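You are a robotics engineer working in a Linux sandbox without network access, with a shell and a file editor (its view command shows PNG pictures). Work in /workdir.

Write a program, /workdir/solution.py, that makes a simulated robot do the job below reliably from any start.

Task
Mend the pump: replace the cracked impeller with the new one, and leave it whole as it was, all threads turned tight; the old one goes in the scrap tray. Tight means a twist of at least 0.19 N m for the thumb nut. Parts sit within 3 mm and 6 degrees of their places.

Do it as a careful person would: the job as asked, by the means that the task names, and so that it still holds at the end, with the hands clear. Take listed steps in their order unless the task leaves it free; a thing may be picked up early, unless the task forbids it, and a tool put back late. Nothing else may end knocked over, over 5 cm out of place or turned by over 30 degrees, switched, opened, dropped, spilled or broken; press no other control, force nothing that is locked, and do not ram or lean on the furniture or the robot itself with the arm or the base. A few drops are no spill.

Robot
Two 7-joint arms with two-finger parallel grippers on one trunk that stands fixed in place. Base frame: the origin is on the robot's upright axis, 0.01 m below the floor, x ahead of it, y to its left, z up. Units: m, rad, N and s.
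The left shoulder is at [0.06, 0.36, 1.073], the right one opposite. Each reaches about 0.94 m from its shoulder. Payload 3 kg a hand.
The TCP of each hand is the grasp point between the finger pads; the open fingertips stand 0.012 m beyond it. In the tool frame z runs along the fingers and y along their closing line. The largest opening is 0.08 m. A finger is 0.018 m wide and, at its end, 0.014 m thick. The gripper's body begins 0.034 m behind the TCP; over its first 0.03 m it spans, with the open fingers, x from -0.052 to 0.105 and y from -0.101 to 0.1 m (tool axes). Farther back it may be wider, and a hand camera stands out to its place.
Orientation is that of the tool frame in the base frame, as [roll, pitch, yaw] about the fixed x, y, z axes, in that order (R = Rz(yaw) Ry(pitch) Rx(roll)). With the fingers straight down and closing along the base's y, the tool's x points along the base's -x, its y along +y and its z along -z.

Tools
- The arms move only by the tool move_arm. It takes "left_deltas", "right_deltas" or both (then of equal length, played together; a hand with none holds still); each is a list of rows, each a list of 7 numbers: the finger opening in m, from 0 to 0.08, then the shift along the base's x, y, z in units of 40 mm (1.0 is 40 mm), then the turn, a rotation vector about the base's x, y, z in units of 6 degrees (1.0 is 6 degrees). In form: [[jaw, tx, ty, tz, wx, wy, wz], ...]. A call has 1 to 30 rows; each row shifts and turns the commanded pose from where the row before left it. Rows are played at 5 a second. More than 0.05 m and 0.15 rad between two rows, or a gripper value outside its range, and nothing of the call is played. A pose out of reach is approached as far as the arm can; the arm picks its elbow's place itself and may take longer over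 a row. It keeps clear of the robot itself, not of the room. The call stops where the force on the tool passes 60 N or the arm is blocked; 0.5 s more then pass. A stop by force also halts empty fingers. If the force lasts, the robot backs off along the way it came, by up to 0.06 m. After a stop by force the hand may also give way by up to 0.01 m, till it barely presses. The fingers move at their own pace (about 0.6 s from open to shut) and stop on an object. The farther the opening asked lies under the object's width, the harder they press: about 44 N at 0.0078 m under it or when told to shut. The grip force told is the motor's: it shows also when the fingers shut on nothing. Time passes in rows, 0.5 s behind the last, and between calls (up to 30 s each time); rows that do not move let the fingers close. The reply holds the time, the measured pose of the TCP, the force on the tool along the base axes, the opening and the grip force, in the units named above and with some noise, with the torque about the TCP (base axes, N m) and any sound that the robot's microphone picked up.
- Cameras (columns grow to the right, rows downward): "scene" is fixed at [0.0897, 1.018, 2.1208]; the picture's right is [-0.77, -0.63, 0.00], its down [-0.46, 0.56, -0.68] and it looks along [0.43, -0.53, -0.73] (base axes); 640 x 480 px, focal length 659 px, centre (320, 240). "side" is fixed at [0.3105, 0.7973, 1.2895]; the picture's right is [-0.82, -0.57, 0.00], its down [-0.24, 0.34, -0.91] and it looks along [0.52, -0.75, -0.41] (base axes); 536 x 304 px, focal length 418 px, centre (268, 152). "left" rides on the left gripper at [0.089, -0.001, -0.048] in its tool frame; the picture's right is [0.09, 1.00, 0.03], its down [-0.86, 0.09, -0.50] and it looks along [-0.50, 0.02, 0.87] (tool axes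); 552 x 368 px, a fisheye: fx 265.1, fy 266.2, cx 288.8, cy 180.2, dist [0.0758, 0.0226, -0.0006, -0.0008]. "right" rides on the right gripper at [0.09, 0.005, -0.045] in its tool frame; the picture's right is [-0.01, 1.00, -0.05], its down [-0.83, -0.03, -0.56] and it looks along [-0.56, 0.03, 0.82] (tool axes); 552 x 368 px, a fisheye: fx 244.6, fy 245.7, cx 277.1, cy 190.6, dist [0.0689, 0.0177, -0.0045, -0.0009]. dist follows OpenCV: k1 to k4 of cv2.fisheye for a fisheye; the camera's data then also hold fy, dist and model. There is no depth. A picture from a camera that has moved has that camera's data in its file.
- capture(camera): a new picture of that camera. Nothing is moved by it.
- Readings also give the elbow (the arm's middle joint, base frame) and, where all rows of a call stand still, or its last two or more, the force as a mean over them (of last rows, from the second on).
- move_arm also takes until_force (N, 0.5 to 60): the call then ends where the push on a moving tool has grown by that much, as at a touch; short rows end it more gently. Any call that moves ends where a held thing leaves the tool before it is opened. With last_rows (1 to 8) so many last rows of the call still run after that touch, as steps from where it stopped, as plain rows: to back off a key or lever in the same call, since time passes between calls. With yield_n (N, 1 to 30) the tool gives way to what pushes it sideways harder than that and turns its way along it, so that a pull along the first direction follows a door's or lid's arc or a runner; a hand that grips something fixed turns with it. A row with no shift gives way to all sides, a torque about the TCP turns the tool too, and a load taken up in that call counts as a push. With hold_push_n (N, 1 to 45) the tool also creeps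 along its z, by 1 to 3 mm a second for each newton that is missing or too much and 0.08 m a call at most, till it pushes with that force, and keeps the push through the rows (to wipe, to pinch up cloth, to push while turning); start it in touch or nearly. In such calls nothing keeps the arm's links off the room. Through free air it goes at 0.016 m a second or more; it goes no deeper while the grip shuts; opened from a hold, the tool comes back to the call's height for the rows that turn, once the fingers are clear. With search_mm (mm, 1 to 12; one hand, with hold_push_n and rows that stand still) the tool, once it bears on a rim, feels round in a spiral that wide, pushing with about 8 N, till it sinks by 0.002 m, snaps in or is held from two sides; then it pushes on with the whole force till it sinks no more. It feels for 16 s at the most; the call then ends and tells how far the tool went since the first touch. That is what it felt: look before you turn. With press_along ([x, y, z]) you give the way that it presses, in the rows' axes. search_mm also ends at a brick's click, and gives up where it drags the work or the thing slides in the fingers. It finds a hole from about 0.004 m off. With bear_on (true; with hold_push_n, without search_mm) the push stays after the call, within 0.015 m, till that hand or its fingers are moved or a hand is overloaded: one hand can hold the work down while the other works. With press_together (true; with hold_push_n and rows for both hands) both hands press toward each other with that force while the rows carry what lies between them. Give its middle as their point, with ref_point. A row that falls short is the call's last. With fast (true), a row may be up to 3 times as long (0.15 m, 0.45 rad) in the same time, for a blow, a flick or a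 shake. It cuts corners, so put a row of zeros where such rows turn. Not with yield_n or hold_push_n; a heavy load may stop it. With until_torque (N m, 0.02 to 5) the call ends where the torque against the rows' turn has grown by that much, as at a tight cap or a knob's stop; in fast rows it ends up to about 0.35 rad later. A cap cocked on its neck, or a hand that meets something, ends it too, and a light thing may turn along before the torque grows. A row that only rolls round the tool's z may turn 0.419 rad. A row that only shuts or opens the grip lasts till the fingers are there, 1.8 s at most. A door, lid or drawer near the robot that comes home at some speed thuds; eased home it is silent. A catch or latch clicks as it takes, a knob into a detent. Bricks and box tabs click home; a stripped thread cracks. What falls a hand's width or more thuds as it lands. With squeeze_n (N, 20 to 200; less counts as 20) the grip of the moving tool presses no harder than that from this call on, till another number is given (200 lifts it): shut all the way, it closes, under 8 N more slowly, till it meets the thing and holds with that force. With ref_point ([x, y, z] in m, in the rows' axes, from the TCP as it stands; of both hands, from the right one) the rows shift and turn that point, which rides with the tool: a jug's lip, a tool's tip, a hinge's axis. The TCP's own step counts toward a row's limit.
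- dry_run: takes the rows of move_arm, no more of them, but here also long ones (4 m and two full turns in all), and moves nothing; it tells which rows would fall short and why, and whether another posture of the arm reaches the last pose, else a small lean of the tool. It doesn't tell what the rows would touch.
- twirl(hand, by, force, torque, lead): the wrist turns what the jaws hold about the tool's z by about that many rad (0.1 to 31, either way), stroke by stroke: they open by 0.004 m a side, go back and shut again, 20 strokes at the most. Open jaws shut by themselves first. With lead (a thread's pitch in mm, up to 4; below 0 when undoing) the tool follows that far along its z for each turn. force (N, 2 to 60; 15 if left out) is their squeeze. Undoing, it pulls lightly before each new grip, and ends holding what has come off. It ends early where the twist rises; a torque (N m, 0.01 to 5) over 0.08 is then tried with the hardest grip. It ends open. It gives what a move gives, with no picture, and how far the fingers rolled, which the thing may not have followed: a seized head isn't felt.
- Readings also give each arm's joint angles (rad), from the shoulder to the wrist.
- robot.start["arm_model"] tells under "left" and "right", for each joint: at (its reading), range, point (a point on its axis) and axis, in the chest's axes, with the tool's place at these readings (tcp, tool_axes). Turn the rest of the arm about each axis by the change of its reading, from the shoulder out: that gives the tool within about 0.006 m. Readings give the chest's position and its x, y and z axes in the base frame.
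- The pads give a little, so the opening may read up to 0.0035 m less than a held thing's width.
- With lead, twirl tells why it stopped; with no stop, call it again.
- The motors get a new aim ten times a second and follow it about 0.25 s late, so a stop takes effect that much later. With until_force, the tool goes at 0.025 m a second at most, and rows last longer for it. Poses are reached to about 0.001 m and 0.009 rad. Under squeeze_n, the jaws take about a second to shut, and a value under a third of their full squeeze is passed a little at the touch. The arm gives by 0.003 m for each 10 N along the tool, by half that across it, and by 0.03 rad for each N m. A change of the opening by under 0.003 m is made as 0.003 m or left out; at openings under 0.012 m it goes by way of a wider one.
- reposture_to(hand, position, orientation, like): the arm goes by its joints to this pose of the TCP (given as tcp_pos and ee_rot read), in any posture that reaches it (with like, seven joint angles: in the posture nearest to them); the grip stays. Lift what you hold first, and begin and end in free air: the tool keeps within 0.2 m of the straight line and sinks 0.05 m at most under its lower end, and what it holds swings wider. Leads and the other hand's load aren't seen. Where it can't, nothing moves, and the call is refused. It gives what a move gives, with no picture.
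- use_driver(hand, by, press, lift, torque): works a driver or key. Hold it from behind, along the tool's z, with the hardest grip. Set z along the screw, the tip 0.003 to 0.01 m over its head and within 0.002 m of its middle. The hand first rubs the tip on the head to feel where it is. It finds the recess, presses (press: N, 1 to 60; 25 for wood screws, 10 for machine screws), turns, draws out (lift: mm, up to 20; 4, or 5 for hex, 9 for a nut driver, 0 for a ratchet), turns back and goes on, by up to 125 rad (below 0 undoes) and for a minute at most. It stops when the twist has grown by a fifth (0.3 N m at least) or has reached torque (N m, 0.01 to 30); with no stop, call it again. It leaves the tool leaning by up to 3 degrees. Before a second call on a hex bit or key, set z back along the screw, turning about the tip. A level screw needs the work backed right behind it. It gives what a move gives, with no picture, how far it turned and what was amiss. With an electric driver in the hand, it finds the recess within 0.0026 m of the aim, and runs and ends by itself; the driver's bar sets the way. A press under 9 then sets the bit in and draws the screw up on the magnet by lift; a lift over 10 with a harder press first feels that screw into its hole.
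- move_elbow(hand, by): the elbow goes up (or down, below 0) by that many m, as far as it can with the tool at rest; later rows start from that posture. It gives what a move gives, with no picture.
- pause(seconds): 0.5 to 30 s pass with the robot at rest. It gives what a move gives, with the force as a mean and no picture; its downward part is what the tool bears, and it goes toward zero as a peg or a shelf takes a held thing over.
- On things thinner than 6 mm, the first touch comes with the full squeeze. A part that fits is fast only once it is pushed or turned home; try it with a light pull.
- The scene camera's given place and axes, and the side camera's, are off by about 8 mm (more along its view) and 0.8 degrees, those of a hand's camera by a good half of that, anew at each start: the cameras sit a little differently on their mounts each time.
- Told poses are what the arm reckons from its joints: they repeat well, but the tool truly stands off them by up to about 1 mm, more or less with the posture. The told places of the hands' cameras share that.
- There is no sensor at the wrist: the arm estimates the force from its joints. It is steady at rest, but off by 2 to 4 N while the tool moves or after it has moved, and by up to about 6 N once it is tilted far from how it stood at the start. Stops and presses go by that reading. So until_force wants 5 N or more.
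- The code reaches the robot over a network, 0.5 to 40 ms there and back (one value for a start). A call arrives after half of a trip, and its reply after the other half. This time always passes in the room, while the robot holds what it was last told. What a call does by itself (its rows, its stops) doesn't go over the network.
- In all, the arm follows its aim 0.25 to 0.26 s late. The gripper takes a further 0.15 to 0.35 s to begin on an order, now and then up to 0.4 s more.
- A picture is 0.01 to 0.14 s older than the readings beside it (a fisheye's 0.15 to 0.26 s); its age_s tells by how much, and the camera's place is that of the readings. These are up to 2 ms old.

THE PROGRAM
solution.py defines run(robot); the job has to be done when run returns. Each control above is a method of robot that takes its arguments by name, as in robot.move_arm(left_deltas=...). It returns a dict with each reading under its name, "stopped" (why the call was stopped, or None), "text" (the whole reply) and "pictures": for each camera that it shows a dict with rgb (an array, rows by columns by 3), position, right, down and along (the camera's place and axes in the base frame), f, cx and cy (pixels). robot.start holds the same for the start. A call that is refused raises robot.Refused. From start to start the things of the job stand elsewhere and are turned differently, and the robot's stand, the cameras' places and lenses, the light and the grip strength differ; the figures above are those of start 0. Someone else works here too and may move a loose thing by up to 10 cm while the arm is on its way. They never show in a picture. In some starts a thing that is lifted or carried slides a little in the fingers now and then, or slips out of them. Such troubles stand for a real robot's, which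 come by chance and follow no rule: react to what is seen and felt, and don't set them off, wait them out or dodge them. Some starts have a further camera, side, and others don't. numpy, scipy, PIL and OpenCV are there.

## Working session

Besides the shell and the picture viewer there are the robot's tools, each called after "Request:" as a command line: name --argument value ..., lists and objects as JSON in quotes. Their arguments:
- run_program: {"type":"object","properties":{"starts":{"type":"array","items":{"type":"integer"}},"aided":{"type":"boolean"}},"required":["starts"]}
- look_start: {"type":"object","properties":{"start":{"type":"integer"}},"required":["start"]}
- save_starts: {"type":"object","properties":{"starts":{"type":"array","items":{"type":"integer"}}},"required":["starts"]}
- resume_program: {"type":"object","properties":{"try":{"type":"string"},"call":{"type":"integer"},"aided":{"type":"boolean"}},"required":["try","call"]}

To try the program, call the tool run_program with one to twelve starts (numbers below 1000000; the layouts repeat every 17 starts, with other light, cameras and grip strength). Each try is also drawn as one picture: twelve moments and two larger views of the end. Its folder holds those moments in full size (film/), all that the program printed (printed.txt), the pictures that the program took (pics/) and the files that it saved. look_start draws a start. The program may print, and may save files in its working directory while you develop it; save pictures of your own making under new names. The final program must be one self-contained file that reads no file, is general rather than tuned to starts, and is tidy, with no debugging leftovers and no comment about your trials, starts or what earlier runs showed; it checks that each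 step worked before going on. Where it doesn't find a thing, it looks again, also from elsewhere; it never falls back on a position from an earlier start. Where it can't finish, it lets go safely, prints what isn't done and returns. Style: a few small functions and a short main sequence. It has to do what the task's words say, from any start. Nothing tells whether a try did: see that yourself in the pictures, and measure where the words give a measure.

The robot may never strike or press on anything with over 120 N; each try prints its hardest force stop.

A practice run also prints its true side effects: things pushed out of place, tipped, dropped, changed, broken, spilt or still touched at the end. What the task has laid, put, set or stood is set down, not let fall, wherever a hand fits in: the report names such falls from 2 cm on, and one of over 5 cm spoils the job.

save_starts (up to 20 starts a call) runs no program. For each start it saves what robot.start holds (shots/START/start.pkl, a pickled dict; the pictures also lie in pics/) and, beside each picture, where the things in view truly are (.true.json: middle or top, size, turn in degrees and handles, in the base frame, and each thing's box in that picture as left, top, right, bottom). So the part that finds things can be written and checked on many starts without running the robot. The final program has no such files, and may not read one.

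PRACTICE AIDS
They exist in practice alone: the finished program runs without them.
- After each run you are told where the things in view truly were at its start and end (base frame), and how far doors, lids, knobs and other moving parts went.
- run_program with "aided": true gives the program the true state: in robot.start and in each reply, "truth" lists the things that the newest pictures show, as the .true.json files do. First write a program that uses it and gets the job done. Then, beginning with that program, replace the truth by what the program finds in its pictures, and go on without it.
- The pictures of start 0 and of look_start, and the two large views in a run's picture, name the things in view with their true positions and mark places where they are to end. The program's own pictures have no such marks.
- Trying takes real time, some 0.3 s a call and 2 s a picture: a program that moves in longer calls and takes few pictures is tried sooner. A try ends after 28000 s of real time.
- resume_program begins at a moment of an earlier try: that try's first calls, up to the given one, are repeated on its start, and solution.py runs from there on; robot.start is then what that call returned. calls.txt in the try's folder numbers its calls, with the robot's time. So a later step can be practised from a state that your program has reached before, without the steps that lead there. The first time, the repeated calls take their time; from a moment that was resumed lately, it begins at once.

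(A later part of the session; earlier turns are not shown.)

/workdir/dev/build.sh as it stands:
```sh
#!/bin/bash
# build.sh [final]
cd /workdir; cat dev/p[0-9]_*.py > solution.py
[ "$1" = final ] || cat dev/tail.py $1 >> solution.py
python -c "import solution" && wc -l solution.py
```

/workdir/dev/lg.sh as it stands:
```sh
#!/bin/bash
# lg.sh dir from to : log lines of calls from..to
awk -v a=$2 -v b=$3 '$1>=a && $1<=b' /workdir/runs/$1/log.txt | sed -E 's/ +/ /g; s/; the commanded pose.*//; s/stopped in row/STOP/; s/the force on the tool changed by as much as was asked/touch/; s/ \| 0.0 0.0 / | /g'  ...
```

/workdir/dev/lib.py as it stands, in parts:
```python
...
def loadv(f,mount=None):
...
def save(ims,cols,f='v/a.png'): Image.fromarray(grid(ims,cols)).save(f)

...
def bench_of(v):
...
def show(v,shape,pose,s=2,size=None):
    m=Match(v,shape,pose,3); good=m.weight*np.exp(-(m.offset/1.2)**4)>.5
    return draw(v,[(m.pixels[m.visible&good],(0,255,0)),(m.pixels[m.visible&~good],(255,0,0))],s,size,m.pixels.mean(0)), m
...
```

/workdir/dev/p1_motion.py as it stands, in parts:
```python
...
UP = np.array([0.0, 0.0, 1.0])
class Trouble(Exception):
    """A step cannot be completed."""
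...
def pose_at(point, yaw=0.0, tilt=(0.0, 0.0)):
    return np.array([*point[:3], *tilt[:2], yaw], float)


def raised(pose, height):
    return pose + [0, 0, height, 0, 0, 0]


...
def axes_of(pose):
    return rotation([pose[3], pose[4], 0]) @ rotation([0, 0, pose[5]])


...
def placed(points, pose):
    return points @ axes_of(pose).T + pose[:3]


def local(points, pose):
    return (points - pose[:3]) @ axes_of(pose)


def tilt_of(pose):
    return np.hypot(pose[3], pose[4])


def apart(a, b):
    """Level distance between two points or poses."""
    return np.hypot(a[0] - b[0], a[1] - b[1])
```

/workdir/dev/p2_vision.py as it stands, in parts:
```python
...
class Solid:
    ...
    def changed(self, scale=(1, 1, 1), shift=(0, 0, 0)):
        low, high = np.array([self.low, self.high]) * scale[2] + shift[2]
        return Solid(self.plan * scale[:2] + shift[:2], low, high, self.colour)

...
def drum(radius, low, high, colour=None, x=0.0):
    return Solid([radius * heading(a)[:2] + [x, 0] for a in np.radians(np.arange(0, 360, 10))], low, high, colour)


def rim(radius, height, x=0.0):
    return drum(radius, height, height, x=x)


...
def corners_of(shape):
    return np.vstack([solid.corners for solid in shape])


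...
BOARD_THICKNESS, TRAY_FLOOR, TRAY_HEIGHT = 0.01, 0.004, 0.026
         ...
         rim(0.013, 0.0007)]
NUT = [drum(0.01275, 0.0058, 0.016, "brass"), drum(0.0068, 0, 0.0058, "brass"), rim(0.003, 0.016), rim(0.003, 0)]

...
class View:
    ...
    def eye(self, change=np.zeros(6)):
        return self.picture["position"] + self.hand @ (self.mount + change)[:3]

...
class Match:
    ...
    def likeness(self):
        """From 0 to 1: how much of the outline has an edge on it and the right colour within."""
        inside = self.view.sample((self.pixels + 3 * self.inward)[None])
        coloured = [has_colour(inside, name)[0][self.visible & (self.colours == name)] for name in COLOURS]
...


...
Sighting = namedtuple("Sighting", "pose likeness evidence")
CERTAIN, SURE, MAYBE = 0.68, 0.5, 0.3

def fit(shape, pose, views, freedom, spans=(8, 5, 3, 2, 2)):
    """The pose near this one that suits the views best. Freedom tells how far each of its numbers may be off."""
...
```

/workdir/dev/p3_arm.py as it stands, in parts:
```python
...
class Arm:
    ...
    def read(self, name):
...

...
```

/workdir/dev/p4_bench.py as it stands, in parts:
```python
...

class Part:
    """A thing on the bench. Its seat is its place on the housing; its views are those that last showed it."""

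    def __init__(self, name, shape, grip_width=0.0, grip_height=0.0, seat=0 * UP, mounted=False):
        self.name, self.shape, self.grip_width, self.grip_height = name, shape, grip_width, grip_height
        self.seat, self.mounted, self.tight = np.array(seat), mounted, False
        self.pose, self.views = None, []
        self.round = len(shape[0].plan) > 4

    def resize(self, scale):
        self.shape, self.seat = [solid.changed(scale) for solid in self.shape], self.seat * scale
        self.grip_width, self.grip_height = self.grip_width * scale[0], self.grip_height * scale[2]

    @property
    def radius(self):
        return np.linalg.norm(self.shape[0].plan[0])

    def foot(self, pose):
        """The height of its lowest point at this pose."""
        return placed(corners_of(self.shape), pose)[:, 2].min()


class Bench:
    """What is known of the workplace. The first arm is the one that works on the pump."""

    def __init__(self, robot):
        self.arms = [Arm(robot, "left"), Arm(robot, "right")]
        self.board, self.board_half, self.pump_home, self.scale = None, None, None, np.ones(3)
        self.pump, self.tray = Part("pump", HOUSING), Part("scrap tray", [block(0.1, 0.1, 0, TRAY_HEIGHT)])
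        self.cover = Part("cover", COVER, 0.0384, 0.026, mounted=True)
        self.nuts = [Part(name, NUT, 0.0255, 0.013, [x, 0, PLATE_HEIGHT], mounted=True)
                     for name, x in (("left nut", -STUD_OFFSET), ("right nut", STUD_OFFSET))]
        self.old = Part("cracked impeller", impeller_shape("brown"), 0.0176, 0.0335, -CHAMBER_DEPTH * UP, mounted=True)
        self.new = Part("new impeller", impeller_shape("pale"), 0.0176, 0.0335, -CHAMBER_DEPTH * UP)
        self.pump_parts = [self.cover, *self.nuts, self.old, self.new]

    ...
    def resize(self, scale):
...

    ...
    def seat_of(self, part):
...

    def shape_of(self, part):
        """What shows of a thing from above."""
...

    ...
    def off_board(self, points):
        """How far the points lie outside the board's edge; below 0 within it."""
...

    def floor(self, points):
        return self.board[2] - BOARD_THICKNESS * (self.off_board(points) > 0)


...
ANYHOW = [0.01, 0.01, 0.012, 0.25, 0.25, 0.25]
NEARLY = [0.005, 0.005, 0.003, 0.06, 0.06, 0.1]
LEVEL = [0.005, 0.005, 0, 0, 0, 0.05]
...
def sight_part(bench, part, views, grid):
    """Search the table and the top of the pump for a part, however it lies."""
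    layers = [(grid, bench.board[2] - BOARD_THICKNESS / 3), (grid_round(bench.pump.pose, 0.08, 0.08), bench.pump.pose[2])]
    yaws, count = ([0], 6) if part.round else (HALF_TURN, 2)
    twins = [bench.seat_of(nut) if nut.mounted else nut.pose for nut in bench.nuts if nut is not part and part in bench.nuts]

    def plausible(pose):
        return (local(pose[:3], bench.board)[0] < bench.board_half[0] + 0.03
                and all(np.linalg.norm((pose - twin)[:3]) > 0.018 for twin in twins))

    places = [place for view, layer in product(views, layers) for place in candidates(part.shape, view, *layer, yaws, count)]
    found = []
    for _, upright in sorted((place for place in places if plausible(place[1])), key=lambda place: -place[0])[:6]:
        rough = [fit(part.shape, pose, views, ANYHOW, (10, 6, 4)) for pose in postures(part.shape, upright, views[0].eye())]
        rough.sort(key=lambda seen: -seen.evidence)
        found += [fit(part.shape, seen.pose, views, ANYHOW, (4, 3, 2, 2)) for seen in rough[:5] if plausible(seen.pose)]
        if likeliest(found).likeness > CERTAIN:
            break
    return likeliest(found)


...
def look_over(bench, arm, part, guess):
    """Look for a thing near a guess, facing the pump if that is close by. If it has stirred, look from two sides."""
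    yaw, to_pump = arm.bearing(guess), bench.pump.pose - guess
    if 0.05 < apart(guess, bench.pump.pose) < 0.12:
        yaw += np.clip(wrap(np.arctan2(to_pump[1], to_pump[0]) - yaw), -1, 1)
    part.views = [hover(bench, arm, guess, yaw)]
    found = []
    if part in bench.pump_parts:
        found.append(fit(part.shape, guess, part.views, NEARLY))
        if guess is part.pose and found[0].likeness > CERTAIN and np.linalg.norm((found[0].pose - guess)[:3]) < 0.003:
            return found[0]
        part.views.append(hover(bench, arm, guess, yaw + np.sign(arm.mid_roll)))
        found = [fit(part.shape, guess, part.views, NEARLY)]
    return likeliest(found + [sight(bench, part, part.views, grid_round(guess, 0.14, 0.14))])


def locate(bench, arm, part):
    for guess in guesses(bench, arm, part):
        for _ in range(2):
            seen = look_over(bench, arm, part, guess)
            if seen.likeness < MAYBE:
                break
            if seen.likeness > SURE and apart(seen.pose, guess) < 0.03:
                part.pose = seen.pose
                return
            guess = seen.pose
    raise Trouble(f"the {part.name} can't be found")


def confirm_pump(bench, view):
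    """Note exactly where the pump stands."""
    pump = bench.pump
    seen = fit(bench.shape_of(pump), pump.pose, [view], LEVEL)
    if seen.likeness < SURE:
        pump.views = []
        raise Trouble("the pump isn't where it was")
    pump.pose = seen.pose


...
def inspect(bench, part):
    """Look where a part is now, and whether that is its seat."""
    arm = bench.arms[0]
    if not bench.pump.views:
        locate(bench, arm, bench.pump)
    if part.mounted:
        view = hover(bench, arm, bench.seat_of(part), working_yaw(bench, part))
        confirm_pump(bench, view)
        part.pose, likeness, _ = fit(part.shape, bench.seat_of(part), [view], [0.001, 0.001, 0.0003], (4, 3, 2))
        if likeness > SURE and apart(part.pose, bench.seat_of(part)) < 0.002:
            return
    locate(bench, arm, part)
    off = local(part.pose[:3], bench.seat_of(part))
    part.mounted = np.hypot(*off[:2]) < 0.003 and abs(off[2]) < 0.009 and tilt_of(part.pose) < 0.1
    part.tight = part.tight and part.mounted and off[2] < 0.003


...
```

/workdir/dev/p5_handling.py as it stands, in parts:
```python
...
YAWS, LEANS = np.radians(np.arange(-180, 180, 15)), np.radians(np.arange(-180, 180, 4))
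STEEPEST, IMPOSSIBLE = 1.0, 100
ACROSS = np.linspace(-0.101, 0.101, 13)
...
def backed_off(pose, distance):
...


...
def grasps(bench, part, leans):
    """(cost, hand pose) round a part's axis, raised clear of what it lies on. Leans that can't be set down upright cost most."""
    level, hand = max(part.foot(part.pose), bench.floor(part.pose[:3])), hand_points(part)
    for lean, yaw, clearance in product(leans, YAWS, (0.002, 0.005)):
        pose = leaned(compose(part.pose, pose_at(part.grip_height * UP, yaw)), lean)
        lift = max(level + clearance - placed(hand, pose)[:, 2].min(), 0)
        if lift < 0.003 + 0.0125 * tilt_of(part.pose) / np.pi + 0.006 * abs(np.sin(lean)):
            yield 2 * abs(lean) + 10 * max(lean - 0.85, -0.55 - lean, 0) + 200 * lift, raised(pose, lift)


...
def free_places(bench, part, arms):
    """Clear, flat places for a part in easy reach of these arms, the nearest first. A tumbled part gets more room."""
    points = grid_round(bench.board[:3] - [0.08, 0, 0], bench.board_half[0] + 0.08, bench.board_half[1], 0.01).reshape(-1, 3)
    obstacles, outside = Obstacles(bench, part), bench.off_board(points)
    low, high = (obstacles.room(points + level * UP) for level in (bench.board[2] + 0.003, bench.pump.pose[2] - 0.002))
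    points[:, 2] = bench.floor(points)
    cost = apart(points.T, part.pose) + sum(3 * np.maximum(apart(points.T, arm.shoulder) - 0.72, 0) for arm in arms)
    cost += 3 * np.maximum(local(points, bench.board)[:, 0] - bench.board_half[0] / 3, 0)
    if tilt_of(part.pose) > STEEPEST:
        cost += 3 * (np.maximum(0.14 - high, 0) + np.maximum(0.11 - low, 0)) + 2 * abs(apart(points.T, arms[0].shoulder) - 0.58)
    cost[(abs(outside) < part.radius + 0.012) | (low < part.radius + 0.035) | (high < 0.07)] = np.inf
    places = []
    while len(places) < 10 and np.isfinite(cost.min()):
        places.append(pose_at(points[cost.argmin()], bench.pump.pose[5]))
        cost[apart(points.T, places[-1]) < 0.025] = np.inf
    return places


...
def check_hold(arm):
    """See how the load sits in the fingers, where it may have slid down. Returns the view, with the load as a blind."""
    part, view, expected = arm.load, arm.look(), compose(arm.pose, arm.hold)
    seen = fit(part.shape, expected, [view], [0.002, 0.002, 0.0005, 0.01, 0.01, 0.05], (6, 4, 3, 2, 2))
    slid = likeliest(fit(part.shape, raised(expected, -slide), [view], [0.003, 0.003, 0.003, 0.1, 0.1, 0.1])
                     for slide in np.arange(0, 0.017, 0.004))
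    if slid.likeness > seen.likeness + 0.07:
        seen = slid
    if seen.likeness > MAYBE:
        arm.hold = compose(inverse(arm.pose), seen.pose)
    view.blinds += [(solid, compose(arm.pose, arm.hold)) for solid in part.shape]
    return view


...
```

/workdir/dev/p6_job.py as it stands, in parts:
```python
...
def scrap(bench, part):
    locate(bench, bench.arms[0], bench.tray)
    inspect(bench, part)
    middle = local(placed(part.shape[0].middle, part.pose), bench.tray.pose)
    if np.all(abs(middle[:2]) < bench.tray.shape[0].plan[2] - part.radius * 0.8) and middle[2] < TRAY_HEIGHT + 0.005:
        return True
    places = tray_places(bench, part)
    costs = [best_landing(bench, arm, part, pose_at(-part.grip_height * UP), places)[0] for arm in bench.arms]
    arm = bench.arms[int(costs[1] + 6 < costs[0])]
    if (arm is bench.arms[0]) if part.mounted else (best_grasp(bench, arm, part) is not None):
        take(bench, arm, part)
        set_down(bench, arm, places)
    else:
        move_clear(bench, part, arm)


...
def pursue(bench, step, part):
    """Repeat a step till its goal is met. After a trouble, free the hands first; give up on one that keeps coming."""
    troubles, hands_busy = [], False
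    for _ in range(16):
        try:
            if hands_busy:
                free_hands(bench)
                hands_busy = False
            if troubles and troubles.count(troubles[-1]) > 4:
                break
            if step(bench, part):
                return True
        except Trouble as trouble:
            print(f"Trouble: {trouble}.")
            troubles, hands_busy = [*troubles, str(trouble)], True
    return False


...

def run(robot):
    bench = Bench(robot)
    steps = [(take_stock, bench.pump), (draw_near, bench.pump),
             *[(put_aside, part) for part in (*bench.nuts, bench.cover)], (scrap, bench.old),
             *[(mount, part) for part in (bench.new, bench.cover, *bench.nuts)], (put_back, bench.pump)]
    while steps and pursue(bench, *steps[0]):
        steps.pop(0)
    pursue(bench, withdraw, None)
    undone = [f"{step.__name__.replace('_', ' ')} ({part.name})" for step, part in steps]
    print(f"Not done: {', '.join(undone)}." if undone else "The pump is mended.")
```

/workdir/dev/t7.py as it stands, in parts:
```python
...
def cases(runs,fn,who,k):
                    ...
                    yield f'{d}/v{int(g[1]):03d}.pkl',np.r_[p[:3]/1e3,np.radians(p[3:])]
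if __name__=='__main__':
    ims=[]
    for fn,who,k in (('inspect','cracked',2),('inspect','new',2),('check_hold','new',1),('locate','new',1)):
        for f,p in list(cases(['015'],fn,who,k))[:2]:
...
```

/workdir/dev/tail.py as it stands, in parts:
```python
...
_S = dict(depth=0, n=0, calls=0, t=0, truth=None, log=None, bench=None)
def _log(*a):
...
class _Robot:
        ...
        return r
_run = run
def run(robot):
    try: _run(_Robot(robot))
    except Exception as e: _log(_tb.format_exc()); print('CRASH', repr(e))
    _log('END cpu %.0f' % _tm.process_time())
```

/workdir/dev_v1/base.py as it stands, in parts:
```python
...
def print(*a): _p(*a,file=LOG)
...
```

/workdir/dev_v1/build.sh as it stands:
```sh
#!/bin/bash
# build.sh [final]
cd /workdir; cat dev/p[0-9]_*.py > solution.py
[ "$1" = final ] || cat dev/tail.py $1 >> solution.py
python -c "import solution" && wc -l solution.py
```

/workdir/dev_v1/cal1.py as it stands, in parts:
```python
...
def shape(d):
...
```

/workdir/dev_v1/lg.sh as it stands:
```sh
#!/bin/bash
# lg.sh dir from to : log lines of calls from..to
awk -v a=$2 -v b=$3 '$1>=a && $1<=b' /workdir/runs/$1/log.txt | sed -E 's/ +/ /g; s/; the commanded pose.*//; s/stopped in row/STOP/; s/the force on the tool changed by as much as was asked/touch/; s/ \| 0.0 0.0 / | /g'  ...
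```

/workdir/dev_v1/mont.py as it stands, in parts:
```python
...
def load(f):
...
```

```bash
cd /workdir && cat > dev/t9.py <<'E'
from t7 import *
C=[]
for fn,who,k in (('check_hold','nut',1),('pick_up','nut',1),('locate','nut',1)):
    for f,p in list(cases(['015'],fn,who,k))[::1+(fn!='pick_up')]:
        v=loadv(f); C.append((v,bench_of(v).scale,p,fn))
def ev(q,full=False):
    R,lo,hi,r,cl,rr=q/1e3; out=[]
    for v,sc,p,fn in C:
        sh=[s.changed(sc) for s in [drum(R,lo,hi,'brass'),drum(r,cl,lo,'brass'),rim(rr,hi),rim(.003,0)]]
        s=fit(sh,p,[v],[.002,.002,.0005,.005,.005,0],(3,2)); out.append((s.likeness,*(axes_of(v.d['hand']).T@(s.pose-p)[:3]*1e3)))
    return np.array(out) if full else np.mean(out,0)[0]
if __name__=='__main__':
    from multiprocessing import Pool
    P=Pool(2); q=np.array([12.75,5.8,16,6.8,0,3]); best=ev(q); print(len(C),best)
    for st in (.5,.3,.2):
        for i in range(len(q)):
            qs=[q+s*st*np.eye(len(q))[i] for s in (-1,1)]; r=P.map(ev,qs)
            if max(r)>best+.001: best=max(r); q=qs[int(np.argmax(r))]
        print(q,best,flush=True)
    o=ev(q,True); print((o[:,0]*100).round(), o[:,1:].mean(0))
    ims=[cv2.resize(show(C[i][0],[s.changed(C[i][1]) for s in NUT],C[i][2],3,100)[0],(300,300)) for i in np.argsort(o[:,0])[[0,1,2,20]]]; save(ims,4,'/workdir/v/a.png')
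E
cd dev && OMP_NUM_THREADS=1 timeout 500 python t9.py
```

```text
48 0.8185039901934125
[12.75  5.8  16.    7.3   0.    3.  ] 0.8201433103829735
[13.05  5.8  16.    7.3   0.    3.  ] 0.8244453349736071
[12.85  5.6  16.    7.3   0.    3.  ] 0.8323875040669609
[70. 84. 51. 84. 54. 88. 82. 77. 86. 82. 91. 85. 80. 88. 86. 75. 82. 78. 79. 84. 85. 82. 83. 85. 85. 61. 91. 54. 94. 73. 87. 91. 92. 93. 90. 95. 91. 87. 87. 88. 90. 84.
 88. 87. 95. 96. 90. 88.] [ 0.1322  0.0162 -0.0361]
```

View /workdir/v/a.png

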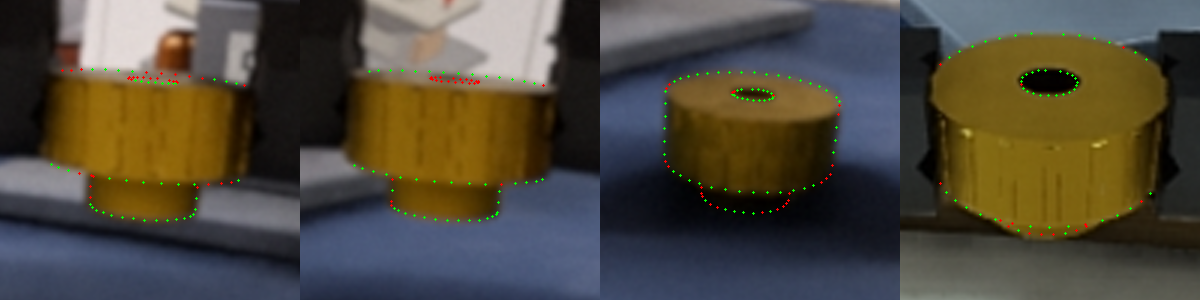

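```bash
cd /workdir && sed -i 's/drum(0.01275, 0.0058, 0.016, "brass"), drum(0.0068, 0, 0.0058, "brass")/drum(0.0128, 0.0057, 0.016, "brass"), drum(0.0072, 0, 0.0057, "brass")/' dev/p2_vision.py && grep -E "best_(grasp|landing)" runs/015_start*/log.txt | python -c "
import sys,re,math
for l in sys.stdin:
    g=re.search(r'\| (\S+) (\S+)',l)
    if not g or math.hypot(float(g[1]),float(g[2]))>5: print(re.sub(' +',' ',l[9:].replace('/log.txt','')).strip()[:120])
" | uniq -f2; dev/lg.sh 015_start10 393 416 120 | grep -vE "fit.*L 0\.[0-4]| \. "
```

```text
start0: 139 387.9 best_landing left cracked impeller -> (4.125 [831.8 -11.2 808.9 | -13.4 -24.6 -28.6])
start0: 139 387.9 best_landing right cracked impeller -> (3.687 [832.0 -18.5 808.1 | 0.6 -24.0 1.4])
start0: 146 399.5 best_landing left cracked impeller -> (4.123 [832.1 -11.9 809.5 | -12.9 -24.6 -28.3])
start0: 208 500.6 best_grasp left left nut -> None
start0: 208 500.6 best_grasp left left nut -> [711.6 351.8 778.2 | 0.2 -27.2 0.7]
start0: 216 514.3 best_landing left left nut -> (0.01129 [708.4 352.1 781.3 | 0.6 -25.9 1.5])
start0: 432 806.2 best_grasp left right nut -> None
start0: 432 806.2 best_grasp left right nut -> [721.3 191.8 778.2 | 8.4 -26.0 17.5]
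start0: 441 820.8 best_landing left right nut -> (0.07316 [719.1 192.1 782.7 | 0.1 -26.9 -0.3])
start10: 143 369.1 best_landing right cracked impeller -> (4.029 [903.4 -298.6 783.4 | 3.2 -23.8 7.6])
start10: 143 369.1 best_landing left cracked impeller -> (100 None)
start10: 152 382.5 best_landing right cracked impeller -> (4.029 [905.8 -307.0 784.5 | 3.6 -27.4 7.4])
start12: 139 375.4 best_landing right cracked impeller -> (3.603 [796.0 65.7 859.8 | 4.3 -23.6 10.4])
start12: 158 406.4 best_grasp left new impeller -> [584.0 37.0 840.0 | 2.5 -10.6 -32.0]
start2: 133 366.9 best_landing left cracked impeller -> (5.072 [871.9 60.3 835.2 | -10.7 -30.2 -19.4])
start2: 133 366.9 best_landing right cracked impeller -> (11.03 [864.7 50.5 834.9 | 8.8 -47.2 10.6])
start2: 140 379.0 best_landing left cracked impeller -> (5.071 [872.5 59.8 835.7 | -10.8 -30.1 -19.6])
start3: 147 382.1 best_landing left cracked impeller -> (5.871 [805.6 -75.5 863.0 | -11.4 -25.6 -24.0])
start3: 147 382.1 best_landing right cracked impeller -> (1.612 [808.2 -62.8 857.2 | 6.2 -5.0 51.0])
start3: 154 394.1 best_landing left cracked impeller -> (5.798 [805.5 -75.4 863.3 | -11.1 -25.6 -23.7])
start3: 168 424.3 best_grasp left new impeller -> [628.6 1.2 845.6 | -1.0 -16.6 -31.1]
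start8: 139 391.9 best_landing left cracked impeller -> (100 None)
 397 1033.7 mount left nut
 397 1033.7 inspect left nut
 397 1033.7 locate right pump
 399 1038.2 TRUE thumb nut [ 757. -203. 746.] foot 0.738 yaw 173.0 tilt 0
 399 1038.2 sight_pump (v66) ([688.5 -71.4 815.9 | -179.7] 0.6452 73.19) cpu 0
 399 1038.2 locate right left nut
 401 1041.0 fit (v67) [757.4 -204.2 737.7 | -0.1 -0.1 106.6] d [-0.1 1.1 -1.1] L 0.87
 401 1041.0 best_grasp right left nut -> [757.4 -204.2 751.7 | -0.1 -0.1 106.6]
 401 1041.0 pick_up right left nut
 401 1041.0 best_grasp right left nut -> [757.4 -204.2 751.7 | -0.1 -0.1 106.6]
 403 1046.2 fit (v67 v68) [756.6 -204.6 738.2 | 0.5 0.1 107.5] d [-0.7 -0.4 0.5] L 0.83
 403 1046.2 close_on right left nut [756.7 -204.8 752.2 | -0.1 -0.1 106.6]
 405 1051.1 lower right -> 0.0004908
 408 1054.9 check_hold right
 409 1054.9 TRUE thumb nut [ 757. -203. 770.] foot 0.762 yaw 173.0 tilt 0
 409 1054.9 fit (v69) [757.0 -204.8 763.0 | 0.6 0.0 107.6] d [0.3 -0.5 0.3] L 0.83
 409 1054.9 fit (v69) [757.2 -205.5 763.3 | 0.2 0.0 107.9] d [0.4 -1.1 0.6] L 0.86
 409 1054.9 insert left nut
 409 1054.9 carry right [739.3 -71.5 863.9 | 0.0 0.8 0.3]
 410 1059.8 check_hold right
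 411 1059.8 TRUE thumb nut [740. -71. 857.] foot 0.849 yaw 67.0 tilt 0
 411 1059.8 TRUE thumb nut [ 669. -214. 736.] foot 0.728 yaw 9.0 tilt 0
 411 1059.8 fit (v70) [738.7 -71.5 850.2 | 0.3 -0.0 1.6] d [-0.7 -0.3 -0.1] L 0.84
 411 1059.8 fit (v70) [738.5 -71.5 850.3 | 0.2 0.6 1.9] d [-0.9 -0.3 -0.0] L 0.84
 411 1059.8 fit (v70) [738.8 -71.5 850.1 | 0.3 0.5 1.8] d [-0.6 -0.3 3.8] L 0.84
 411 1059.8 fit (v70) [687.1 -71.3 815.9 | -179.2] d [-1.4 0.2 0.0] L 0.59
 414 1064.5 lower right -> 0.0001018
 416 1067.7 screw_tight right left nut [737.9 -70.7 839.8 | 0.8]
```

```bash
cd /workdir && python - <<'E'
s=open('dev/p4_bench.py').read()
a=s.index('class Part:'); b=s.index('    def foot(')
s=s[:a]+'''class Part:
    """A thing on the bench. Its seat is its place on the housing; its views are those that last showed it."""

    def __init__(self, name, shape, handle=(0.0, 0.0), seat=0 * UP, mounted=False):
        self.name, self.shape, self.handle, self.seat = name, shape, np.array(handle), np.array(seat)
        self.pose, self.views, self.mounted, self.tight = None, [], mounted, False
        self.round = len(shape[0].plan) > 4

    def resize(self, scale):
        self.shape = [solid.changed(scale) for solid in self.shape]
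        self.handle, self.seat = self.handle * scale[1:], self.seat * scale

    @property
    def radius(self):
        return np.linalg.norm(self.shape[0].plan[0])

    @property
    def tumbled(self):
        """Then it is taken by its rim rather than by its handle."""
        return self.round and tilt_of(self.pose) > 1.2

    @property
    def grip_width(self):
        return 2 * self.radius if self.tumbled else self.handle[0]

    @property
    def grip_height(self):
        return self.shape[0].middle[2] if self.tumbled else self.handle[1]

'''+s[b:]
s=s.replace("COVER, 0.0384, 0.026,","COVER, (0.0384, 0.026),").replace("NUT, 0.0255, 0.013,","NUT, (0.0255, 0.013),").replace("0.0176, 0.0335,","(0.0176, 0.0335),")
s=s.replace('''    def floor(self, points):''','''    def in_tray(self, part, pose):
        middle = local(placed(part.shape[0].middle, pose), self.tray.pose)
        return np.all(abs(middle) < [*self.tray.shape[0].plan[2] - part.radius / 3, TRAY_HEIGHT + 0.01])

    def floor(self, points):''')
s=s.replace('''            if seen.likeness > SURE and apart(seen.pose, guess) < 0.03:
                part.pose = seen.pose
''','''            if (seen.likeness > SURE or part is bench.old and bench.in_tray(part, seen.pose)) and apart(seen.pose, guess) < 0.03:
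                level = tilt_of(seen.pose) * part.radius < 0.0015
                part.pose = pose_at(seen.pose, seen.pose[5]) if level else seen.pose
''')
s=s.replace('''    pump = bench.pump
    seen = fit(bench.shape_of(pump), pump.pose, [view], LEVEL)
    if seen.likeness < SURE:
        pump.views = []
        raise Trouble("the pump isn't where it was")
    pump.pose = seen.pose
''','''    seen = fit(bench.shape_of(bench.pump), bench.pump.pose, [view], LEVEL)
    if seen.likeness < LIKELY:
        raise Trouble("the pump isn't where it was")
    bench.pump.pose = seen.pose
''')
s=s.replace("if likeness > SURE and apart(part.pose, bench.seat_of(part))","if likeness > LIKELY and apart(part.pose, bench.seat_of(part))")
open('dev/p4_bench.py','w').write(s)
s=open('dev/p2_vision.py').read()
s=s.replace("CERTAIN, SURE, MAYBE = 0.68, 0.5, 0.3","CERTAIN, SURE, LIKELY, MAYBE = 0.68, 0.5, 0.42, 0.3")
open('dev/p2_vision.py','w').write(s)
s=open('dev/p6_job.py').read()
s=s.replace('''    middle = local(placed(part.shape[0].middle, part.pose), bench.tray.pose)
    if np.all(abs(middle[:2]) < bench.tray.shape[0].plan[2] - part.radius * 0.8) and middle[2] < TRAY_HEIGHT + 0.005:
''','''    if bench.in_tray(part, part.pose):
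''')
s=s.replace("            troubles, hands_busy = [*troubles, str(trouble)], True","            troubles, hands_busy, bench.pump.views = [*troubles, str(trouble)], True, []")
open('dev/p6_job.py','w').write(s)
s=open('dev/p5_handling.py').read()
s=s.replace('''        lift = max(level + clearance - placed(hand, pose)[:, 2].min(), 0)
        if lift < 0.003 + 0.0125 * tilt_of(part.pose) / np.pi + 0.006 * abs(np.sin(lean)):
''','''        in_palm = max(local(corners, pose)[:, 2].max() - PALM, 0)
        pose = backed_off(pose, in_palm)
        lift = max(level + clearance - placed(hand, pose)[:, 2].min(), 0)
        if lift < 0.005 + 0.009 * tilt_of(part.pose) / np.pi and in_palm < 0.006 and (part.tumbled or abs(lean) < 1.4):
''').replace('''    for lean, yaw, clearance in product(leans''','''    corners = placed(corners_of(part.shape), part.pose)
    for lean, yaw, clearance in product(leans''').replace("STEEPEST, IMPOSSIBLE = 1.0, 100","STEEPEST, IMPOSSIBLE, PALM = 1.0, 100, 0.028").replace("    if tilt_of(part.pose) > STEEPEST:\n        cost +=","    if part.tumbled:\n        cost +=")
open('dev/p5_handling.py','w').write(s)
E
cd dev; OMP_NUM_THREADS=1 timeout 550 python t6.py | sed -E 's/ +/ /g; s/\[ /[/g'
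```

```text
_start0 nut v15 true 180 | 180 err [0 1 0] L 0.66 7s hand 36 -> 52 left 92 c14 2s | 176 err [2 1 -10] L 0.79 1s
_start0 nut v20 true 180 | 20 err [-1 0 -3] L 0.72 1s NOGRASP | 25 err [2 -3 -14] L 0.75 1s
_start0 cover v25 true 11 | 10 err [0 0 1] L 0.86 2s hand 10 -> 0 left 0 c0 0s | 11 err [0 0 2] L 0.91 2s
_start0 cracked v30 true 11 | 11 err [1 0 0] L 0.79 1s hand 11 -> 0 left 0 c0 0s | 11 err [1 0 -2] L 0.85 1s
_start1 nut v15 true 180 | 19 err [0 0 -4] L 0.72 1s NOGRASP | 179 err [1 0 -3] L 0.82 1s
_start1 nut v20 true 180 | 179 err [0 -1 0] L 0.71 2s hand 52 -> 32 left 96 c13 2s | 174 err [3 -3 -10] L 0.81 1s
_start1 cover v25 true 180 | 180 err [0 0 1] L 0.95 6s NOGRASP | 180 err [0 0 1] L 0.98 2s
_start1 cracked v30 true 125 | 125 err [0 0 0] L 0.90 1s hand 26 -> 40 left 60 c9 2s | 125 err [1 1 -2] L 0.89 1s
start11 nut v15 true 0 | 1 err [1 0 0] L 0.82 1s hand 1 -> 0 left 0 c0 0s | 22 err [2 -4 -4] L 0.56 1s
start12 nut v18 true 0 | 2 err [0 0 1] L 0.88 2s hand 32 -> 32 left 0 c0 1s | 17 err [5 1 -7] L 0.97 1s
start12 nut v23 true 0 | 2 err [1 0 1] L 0.87 2s hand 2 -> 0 left 0 c0 0s | 14 err [2 2 -3] L 0.96 1s
start12 cover v32 true 0 | 0 err [0 0 -1] L 0.78 2s hand 0 -> 0 left 0 c0 0s | 94 err [87 102 152] L 0.10 3s
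start12 cracked v37 true 0 | 0 err [1 0 0] L 0.82 1s hand 0 -> 0 left 0 c0 0s | 0 err [2 -2 -3] L 0.70 1s
start13 nut v20 true 0 | 1 err [0 0 0] L 0.70 5s hand 1 -> 0 left 0 c0 0s | 131 err [166 260 -82] L 0.49 4s
start14 nut v16 true 180 | 179 err [0 -1 0] L 0.61 7s hand 36 -> 52 left 92 c13 2s | 177 err [1 -1 -4] L 0.81 1s
start14 nut v21 true 180 | 123 err [82 91 17] L 0.33 7s hand 35 -> 52 left 36 c6 1s | 125 err [91 -38 9] L 0.45 4s
start14 cover v30 true 8 | 8 err [0 0 0] L 0.91 2s hand 8 -> 0 left 0 c0 0s | 9 err [1 0 0] L 0.98 2s
start14 cracked v35 true 56 | 131 err [114 166 -93] L 0.37 7s hand 37 -> 56 left 40 c6 1s | 22 err [-1 3 6] L 0.36 4s
start15 nut v15 true 0 | 1 err [0 -1 0] L 0.90 1s hand 33 -> 32 left 0 c0 1s | 20 err [5 -2 -9] L 0.98 1s
start15 nut v20 true 0 | 4 err [0 0 1] L 0.89 1s hand 4 -> 0 left 0 c0 0s | 18 err [2 5 -8] L 0.97 1s
_start4 nut v16 true 0 | 6 err [0 0 1] L 0.86 1s hand 28 -> 32 left 0 c0 1s | 17 err [5 -1 -9] L 0.96 1s
_start4 nut v21 true 0 | 7 err [0 0 1] L 0.85 1s hand 38 -> 44 left 0 c1 1s | 51 err [9 -218 2] L 0.44 4s
_start4 cover v30 true 13 | 13 err [0 0 0] L 0.89 2s hand 13 -> 0 left 0 c0 0s | 13 err [0 0 0] L 0.91 2s
_start4 cracked v35 true 124 | 123 err [0 0 1] L 0.78 1s hand 24 -> 40 left 64 c10 2s | 19 err [44 215 0] L 0.42 4s
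_start5 nut v15 true 180 | 180 err [1 -1 1] L 0.73 1s hand 36 -> 52 left 92 c14 2s | 178 err [3 0 -5] L 0.77 1s
_start6 nut v15 true 180 | 180 err [0 1 0] L 0.65 6s hand 36 -> 52 left 92 c14 1s | 11 err [4 1 -14] L 0.84 1s
_start7 nut v16 true 0 | 0 err [1 -2 1] L 0.87 1s hand 0 -> 0 left 0 c0 0s | 7 err [1 -1 -1] L 0.97 1s
_start7 nut v21 true 142 | 142 err [1 -2 1] L 0.79 1s hand 50 -> 36 left 132 c18 2s | 143 err [2 -2 -2] L 0.75 1s
_start7 cover v26 true 7 | 7 err [0 -1 0] L 0.93 2s hand 7 -> 0 left 0 c0 0s | 105 err [205 203 22] L 0.41 5s
_start7 cracked v31 true 0 | 0 err [0 -1 1] L 0.68 7s hand 0 -> 0 left 0 c0 0s | 0 err [1 -1 0] L 0.75 1s
```

```bash
cd /workdir && cat > dev/t10.py <<'E'
from t6 import *
ims=[]
def one(s,n,k,size=60):
    d,name,n,tilt,c,i=next(c for c in cases if c[0].endswith('start%d'%s) and c[2]==n)
    vs=[loadv(f'{d}/v{n+j:03d}.pkl') for j in range(3)]; b=bench_of(vs[1]); part=[*b.nuts,b.cover,b.old][i]
    p=pose_at(c,0,[np.radians(tilt),0]); p=p-pose_at(axes_of(p)[:,2]*corners_of(part.shape)[:,2].max()/2)
    if part.round: p=fit(part.shape,p,vs[1:],NEARLY).pose
    a,m=show(vs[k],part.shape,p,250/size,size); ims.append(cv2.resize(a,(250,250))); print(s,n,k,'%.2f'%m.likeness(),b.off_board(c),local(c,b.board),b.board_half)
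for a in ((0,20,1),(0,20,2),(1,15,1),(14,21,1),(14,35,1,120),(12,32,0,120),(7,26,0,120),(4,35,0,80)): one(*a)
save(ims,4,'/workdir/v/a.png')
E
cd dev; python t10.py
```

```text
0 20 1 0.62 -0.08541879435412117 [-0.0449 -0.031   0.0076] [0.1303 0.2983]
0 20 2 0.67 -0.08541879435412117 [-0.0449 -0.031   0.0076] [0.1303 0.2983]
1 15 1 0.71 -0.09012168489266376 [-0.0342  0.1333  0.0078] [0.1243 0.2851]
14 21 1 0.13 0.03707312891199005 [ 0.0127  0.3388 -0.0016] [0.1262 0.3017]
14 35 1 0.03 -0.059274229145312746 [-0.0222  0.2425  0.0924] [0.1262 0.3017]
12 32 0 0.30 0.08428654949682149 [-0.2118  0.0475  0.0103] [0.1275 0.2905]
7 26 0 0.00 0.03587373175572611 [-0.1647  0.1464  0.0159] [0.1288 0.3021]
4 35 0 0.68 -0.07410088251996169 [0.0122 0.2199 0.0166] [0.1248 0.294 ]
```

View /workdir/v/a.png

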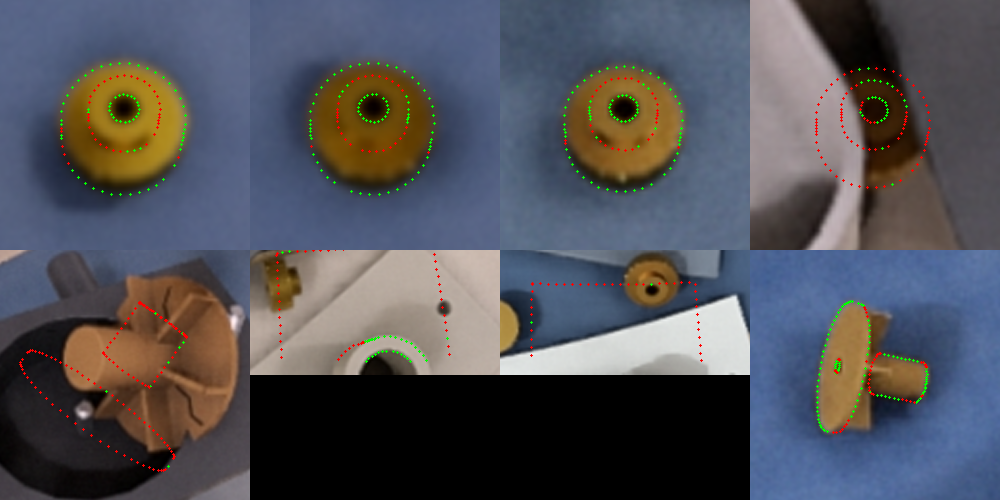

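```bash
cd /workdir && python - <<'E'
s=open('dev/p4_bench.py').read()
s=s.replace('''    places = [place for view, layer''','''    def sunk(pose):
        corners = placed(corners_of(part.shape), pose)
        return len(views) > 1 and np.max(bench.floor(corners, 0.01) - corners[:, 2]) > 0.0035

    places = [place for view, layer''')
s=s.replace('''        rough.sort(key=lambda seen: -seen.evidence)
        found += [fit(part.shape, seen.pose, views, ANYHOW, (4, 3, 2, 2)) for seen in rough[:5] if plausible(seen.pose)]
''','''        rough.sort(key=lambda seen: (sunk(seen.pose), -seen.evidence))
        fine = [fit(part.shape, seen.pose, views, ANYHOW, (4, 3, 2, 2)) for seen in rough[:6]]
        found += [seen for seen in fine if plausible(seen.pose) and not sunk(seen.pose)]
''')
s=s.replace('''    def floor(self, points):
        return self.board[2] - BOARD_THICKNESS * (self.off_board(points) > 0)''','''    def floor(self, points, inset=0.0):
        return self.board[2] - BOARD_THICKNESS * (self.off_board(points) > -inset)''')
s=s.replace('''        found = [fit(part.shape, guess, part.views, NEARLY)]
''','''        found = [fit(part.shape, guess, part.views, NEARLY)] * (guess is part.pose)
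''')
open('dev/p4_bench.py','w').write(s)
s=open('dev/p5_handling.py').read()
s=s.replace("np.arange(0, 0.017, 0.004)","np.arange(0, 0.021, 0.004)")
s=s.replace('''            yield 2 * abs(lean) + 10 * max(lean - 0.85, -0.55 - lean, 0) + 200 * lift, raised(pose, lift)''','''            blocks_view = 0 if part.round else abs(np.cos(yaw))
            yield 2 * (abs(lean) + blocks_view) + 10 * max(lean - 0.85, -0.55 - lean, 0) + 200 * lift, raised(pose, lift)''')
open('dev/p5_handling.py','w').write(s)
s=open('dev/p6_job.py').read()
a=s.index('def run(robot)')
s=s[:a]+'''def bars_the_rest(bench, step, part):
    """Whether the steps after this one depend on what it has left undone."""
    if step is mount:
        return part not in bench.nuts
    return step is take_stock or part.mounted


def run(robot):
    bench, undone = Bench(robot), []
    steps = [(take_stock, bench.pump), (draw_near, bench.pump),
             *[(put_aside, part) for part in (*bench.nuts, bench.cover)], (scrap, bench.old),
             *[(mount, part) for part in (bench.new, bench.cover, *bench.nuts)], (put_back, bench.pump)]
    for step in steps:
        if any(bars_the_rest(bench, *failed) for failed in undone) or not pursue(bench, *step):
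            undone.append(step)
    pursue(bench, withdraw, None)
    names = [f"{step.__name__.replace('_', ' ')} ({part.name})" for step, part in undone]
    print(f"Not done: {', '.join(names)}." if undone else "The pump is mended.")
'''
open('dev/p6_job.py','w').write(s)
E
cat > dev/expD.py <<'E'
import random as _rn
_drops = {}
_carry = carry
def carry(bench, arm, goal):
    name = arm.load.name
    if _drops.get(name, 0) < 1 and _rn.random() < 0.55:
        _drops[name] = _drops.get(name, 0) + 1; _S['drop'] = float(arm.read('width')) + 0.008
    return _carry(bench, arm, goal)
_mv = _Robot.move_arm
def _mv2(self, **k):
    w = _S.pop('drop', None)
    if w:
        rows = k.get('left_deltas') or k.get('right_deltas'); i = _rn.randrange(0, max(len(rows) - 5, 1))
        for r in rows[i:i + 3]: r[0] = w
        _log('DROP row', i, 'of', len(rows))
    return _mv(self, **k)
_Robot.move_arm = _mv2
E
cd dev; OMP_NUM_THREADS=1 timeout 550 python t6.py nut | sed -E 's/ +/ /g; s/\[ /[/g' | cut -d'|' -f1,2 | grep -v "true 0"
```

```text
_start0 nut v15 true 180 | 180 err [0 1 0] L 0.66 6s hand 36 -> 52 left 92 c14 1s 
_start0 nut v20 true 180 | 180 err [1 0 0] L 0.65 6s hand 52 -> 32 left 96 c13 2s 
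_start1 nut v15 true 180 | 180 err [1 0 1] L 0.74 2s hand 36 -> 52 left 92 c14 1s 
_start1 nut v20 true 180 | 178 err [0 -1 0] L 0.70 1s hand 52 -> 32 left 96 c13 2s 
start14 nut v16 true 180 | 179 err [0 -1 0] L 0.61 6s hand 36 -> 52 left 92 c13 1s 
start14 nut v21 true 180 | 123 err [82 91 17] L 0.33 6s hand 35 -> 52 left 36 c6 1s 
_start5 nut v15 true 180 | 180 err [1 -1 1] L 0.73 1s hand 36 -> 52 left 92 c14 1s 
_start6 nut v15 true 180 | 180 err [0 1 0] L 0.65 6s hand 36 -> 52 left 92 c14 1s 
_start7 nut v21 true 142 | 142 err [1 -2 1] L 0.79 1s hand 50 -> 36 left 132 c18 2s 
```

```bash
cd /workdir && python - <<'E'
s=open('dev/p6_job.py').read()
s=s.replace("def bars_the_rest(bench, step, part):","def bars_the_rest(bench, step, part):").replace("    bench, undone = Bench(robot), []","    bench, undone, barred = Bench(robot), [], False")
a=s.index("    for step in steps:")
s=s[:a]+'''    for step, part in steps:
        if barred or not pursue(bench, step, part):
            undone.append(f"{step.__name__.replace('_', ' ')} ({part.name})")
            barred = barred or bars_the_rest(bench, step, part)
    pursue(bench, withdraw, None)
    print(f"Not done: {', '.join(undone)}." if undone else "The pump is mended.")
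'''
open('dev/p6_job.py','w').write(s)
s=open('dev/tail.py').read()
s=s.replace("_run = run\n","_run = run\n_print = print\ndef print(*a, **k):\n    if not str(a[0]).startswith('Trouble'): _print(*a, **k)\n")
open('dev/tail.py','w').write(s)
E
cat > dev/ov.sh <<'E'
#!/bin/bash
# overview of troubles in a run
for d in /workdir/runs/$1_start*; do echo -n "${d##*/}: "; grep -E "TROUBLE|END|DROP|Error" $d/log.txt | sed -E 's/ +/ /g; s/ [0-9.]+ (!! TROUBLE the|DROP)/ /; s/ out of the fingers//; s/ row.*/D/; s/impeller/imp/' | tr '\n' ';' | sed 's/  */ /g'; echo; done
E
chmod +x dev/ov.sh; dev/build.sh dev/expD.py
```

```text
1405 solution.py
```

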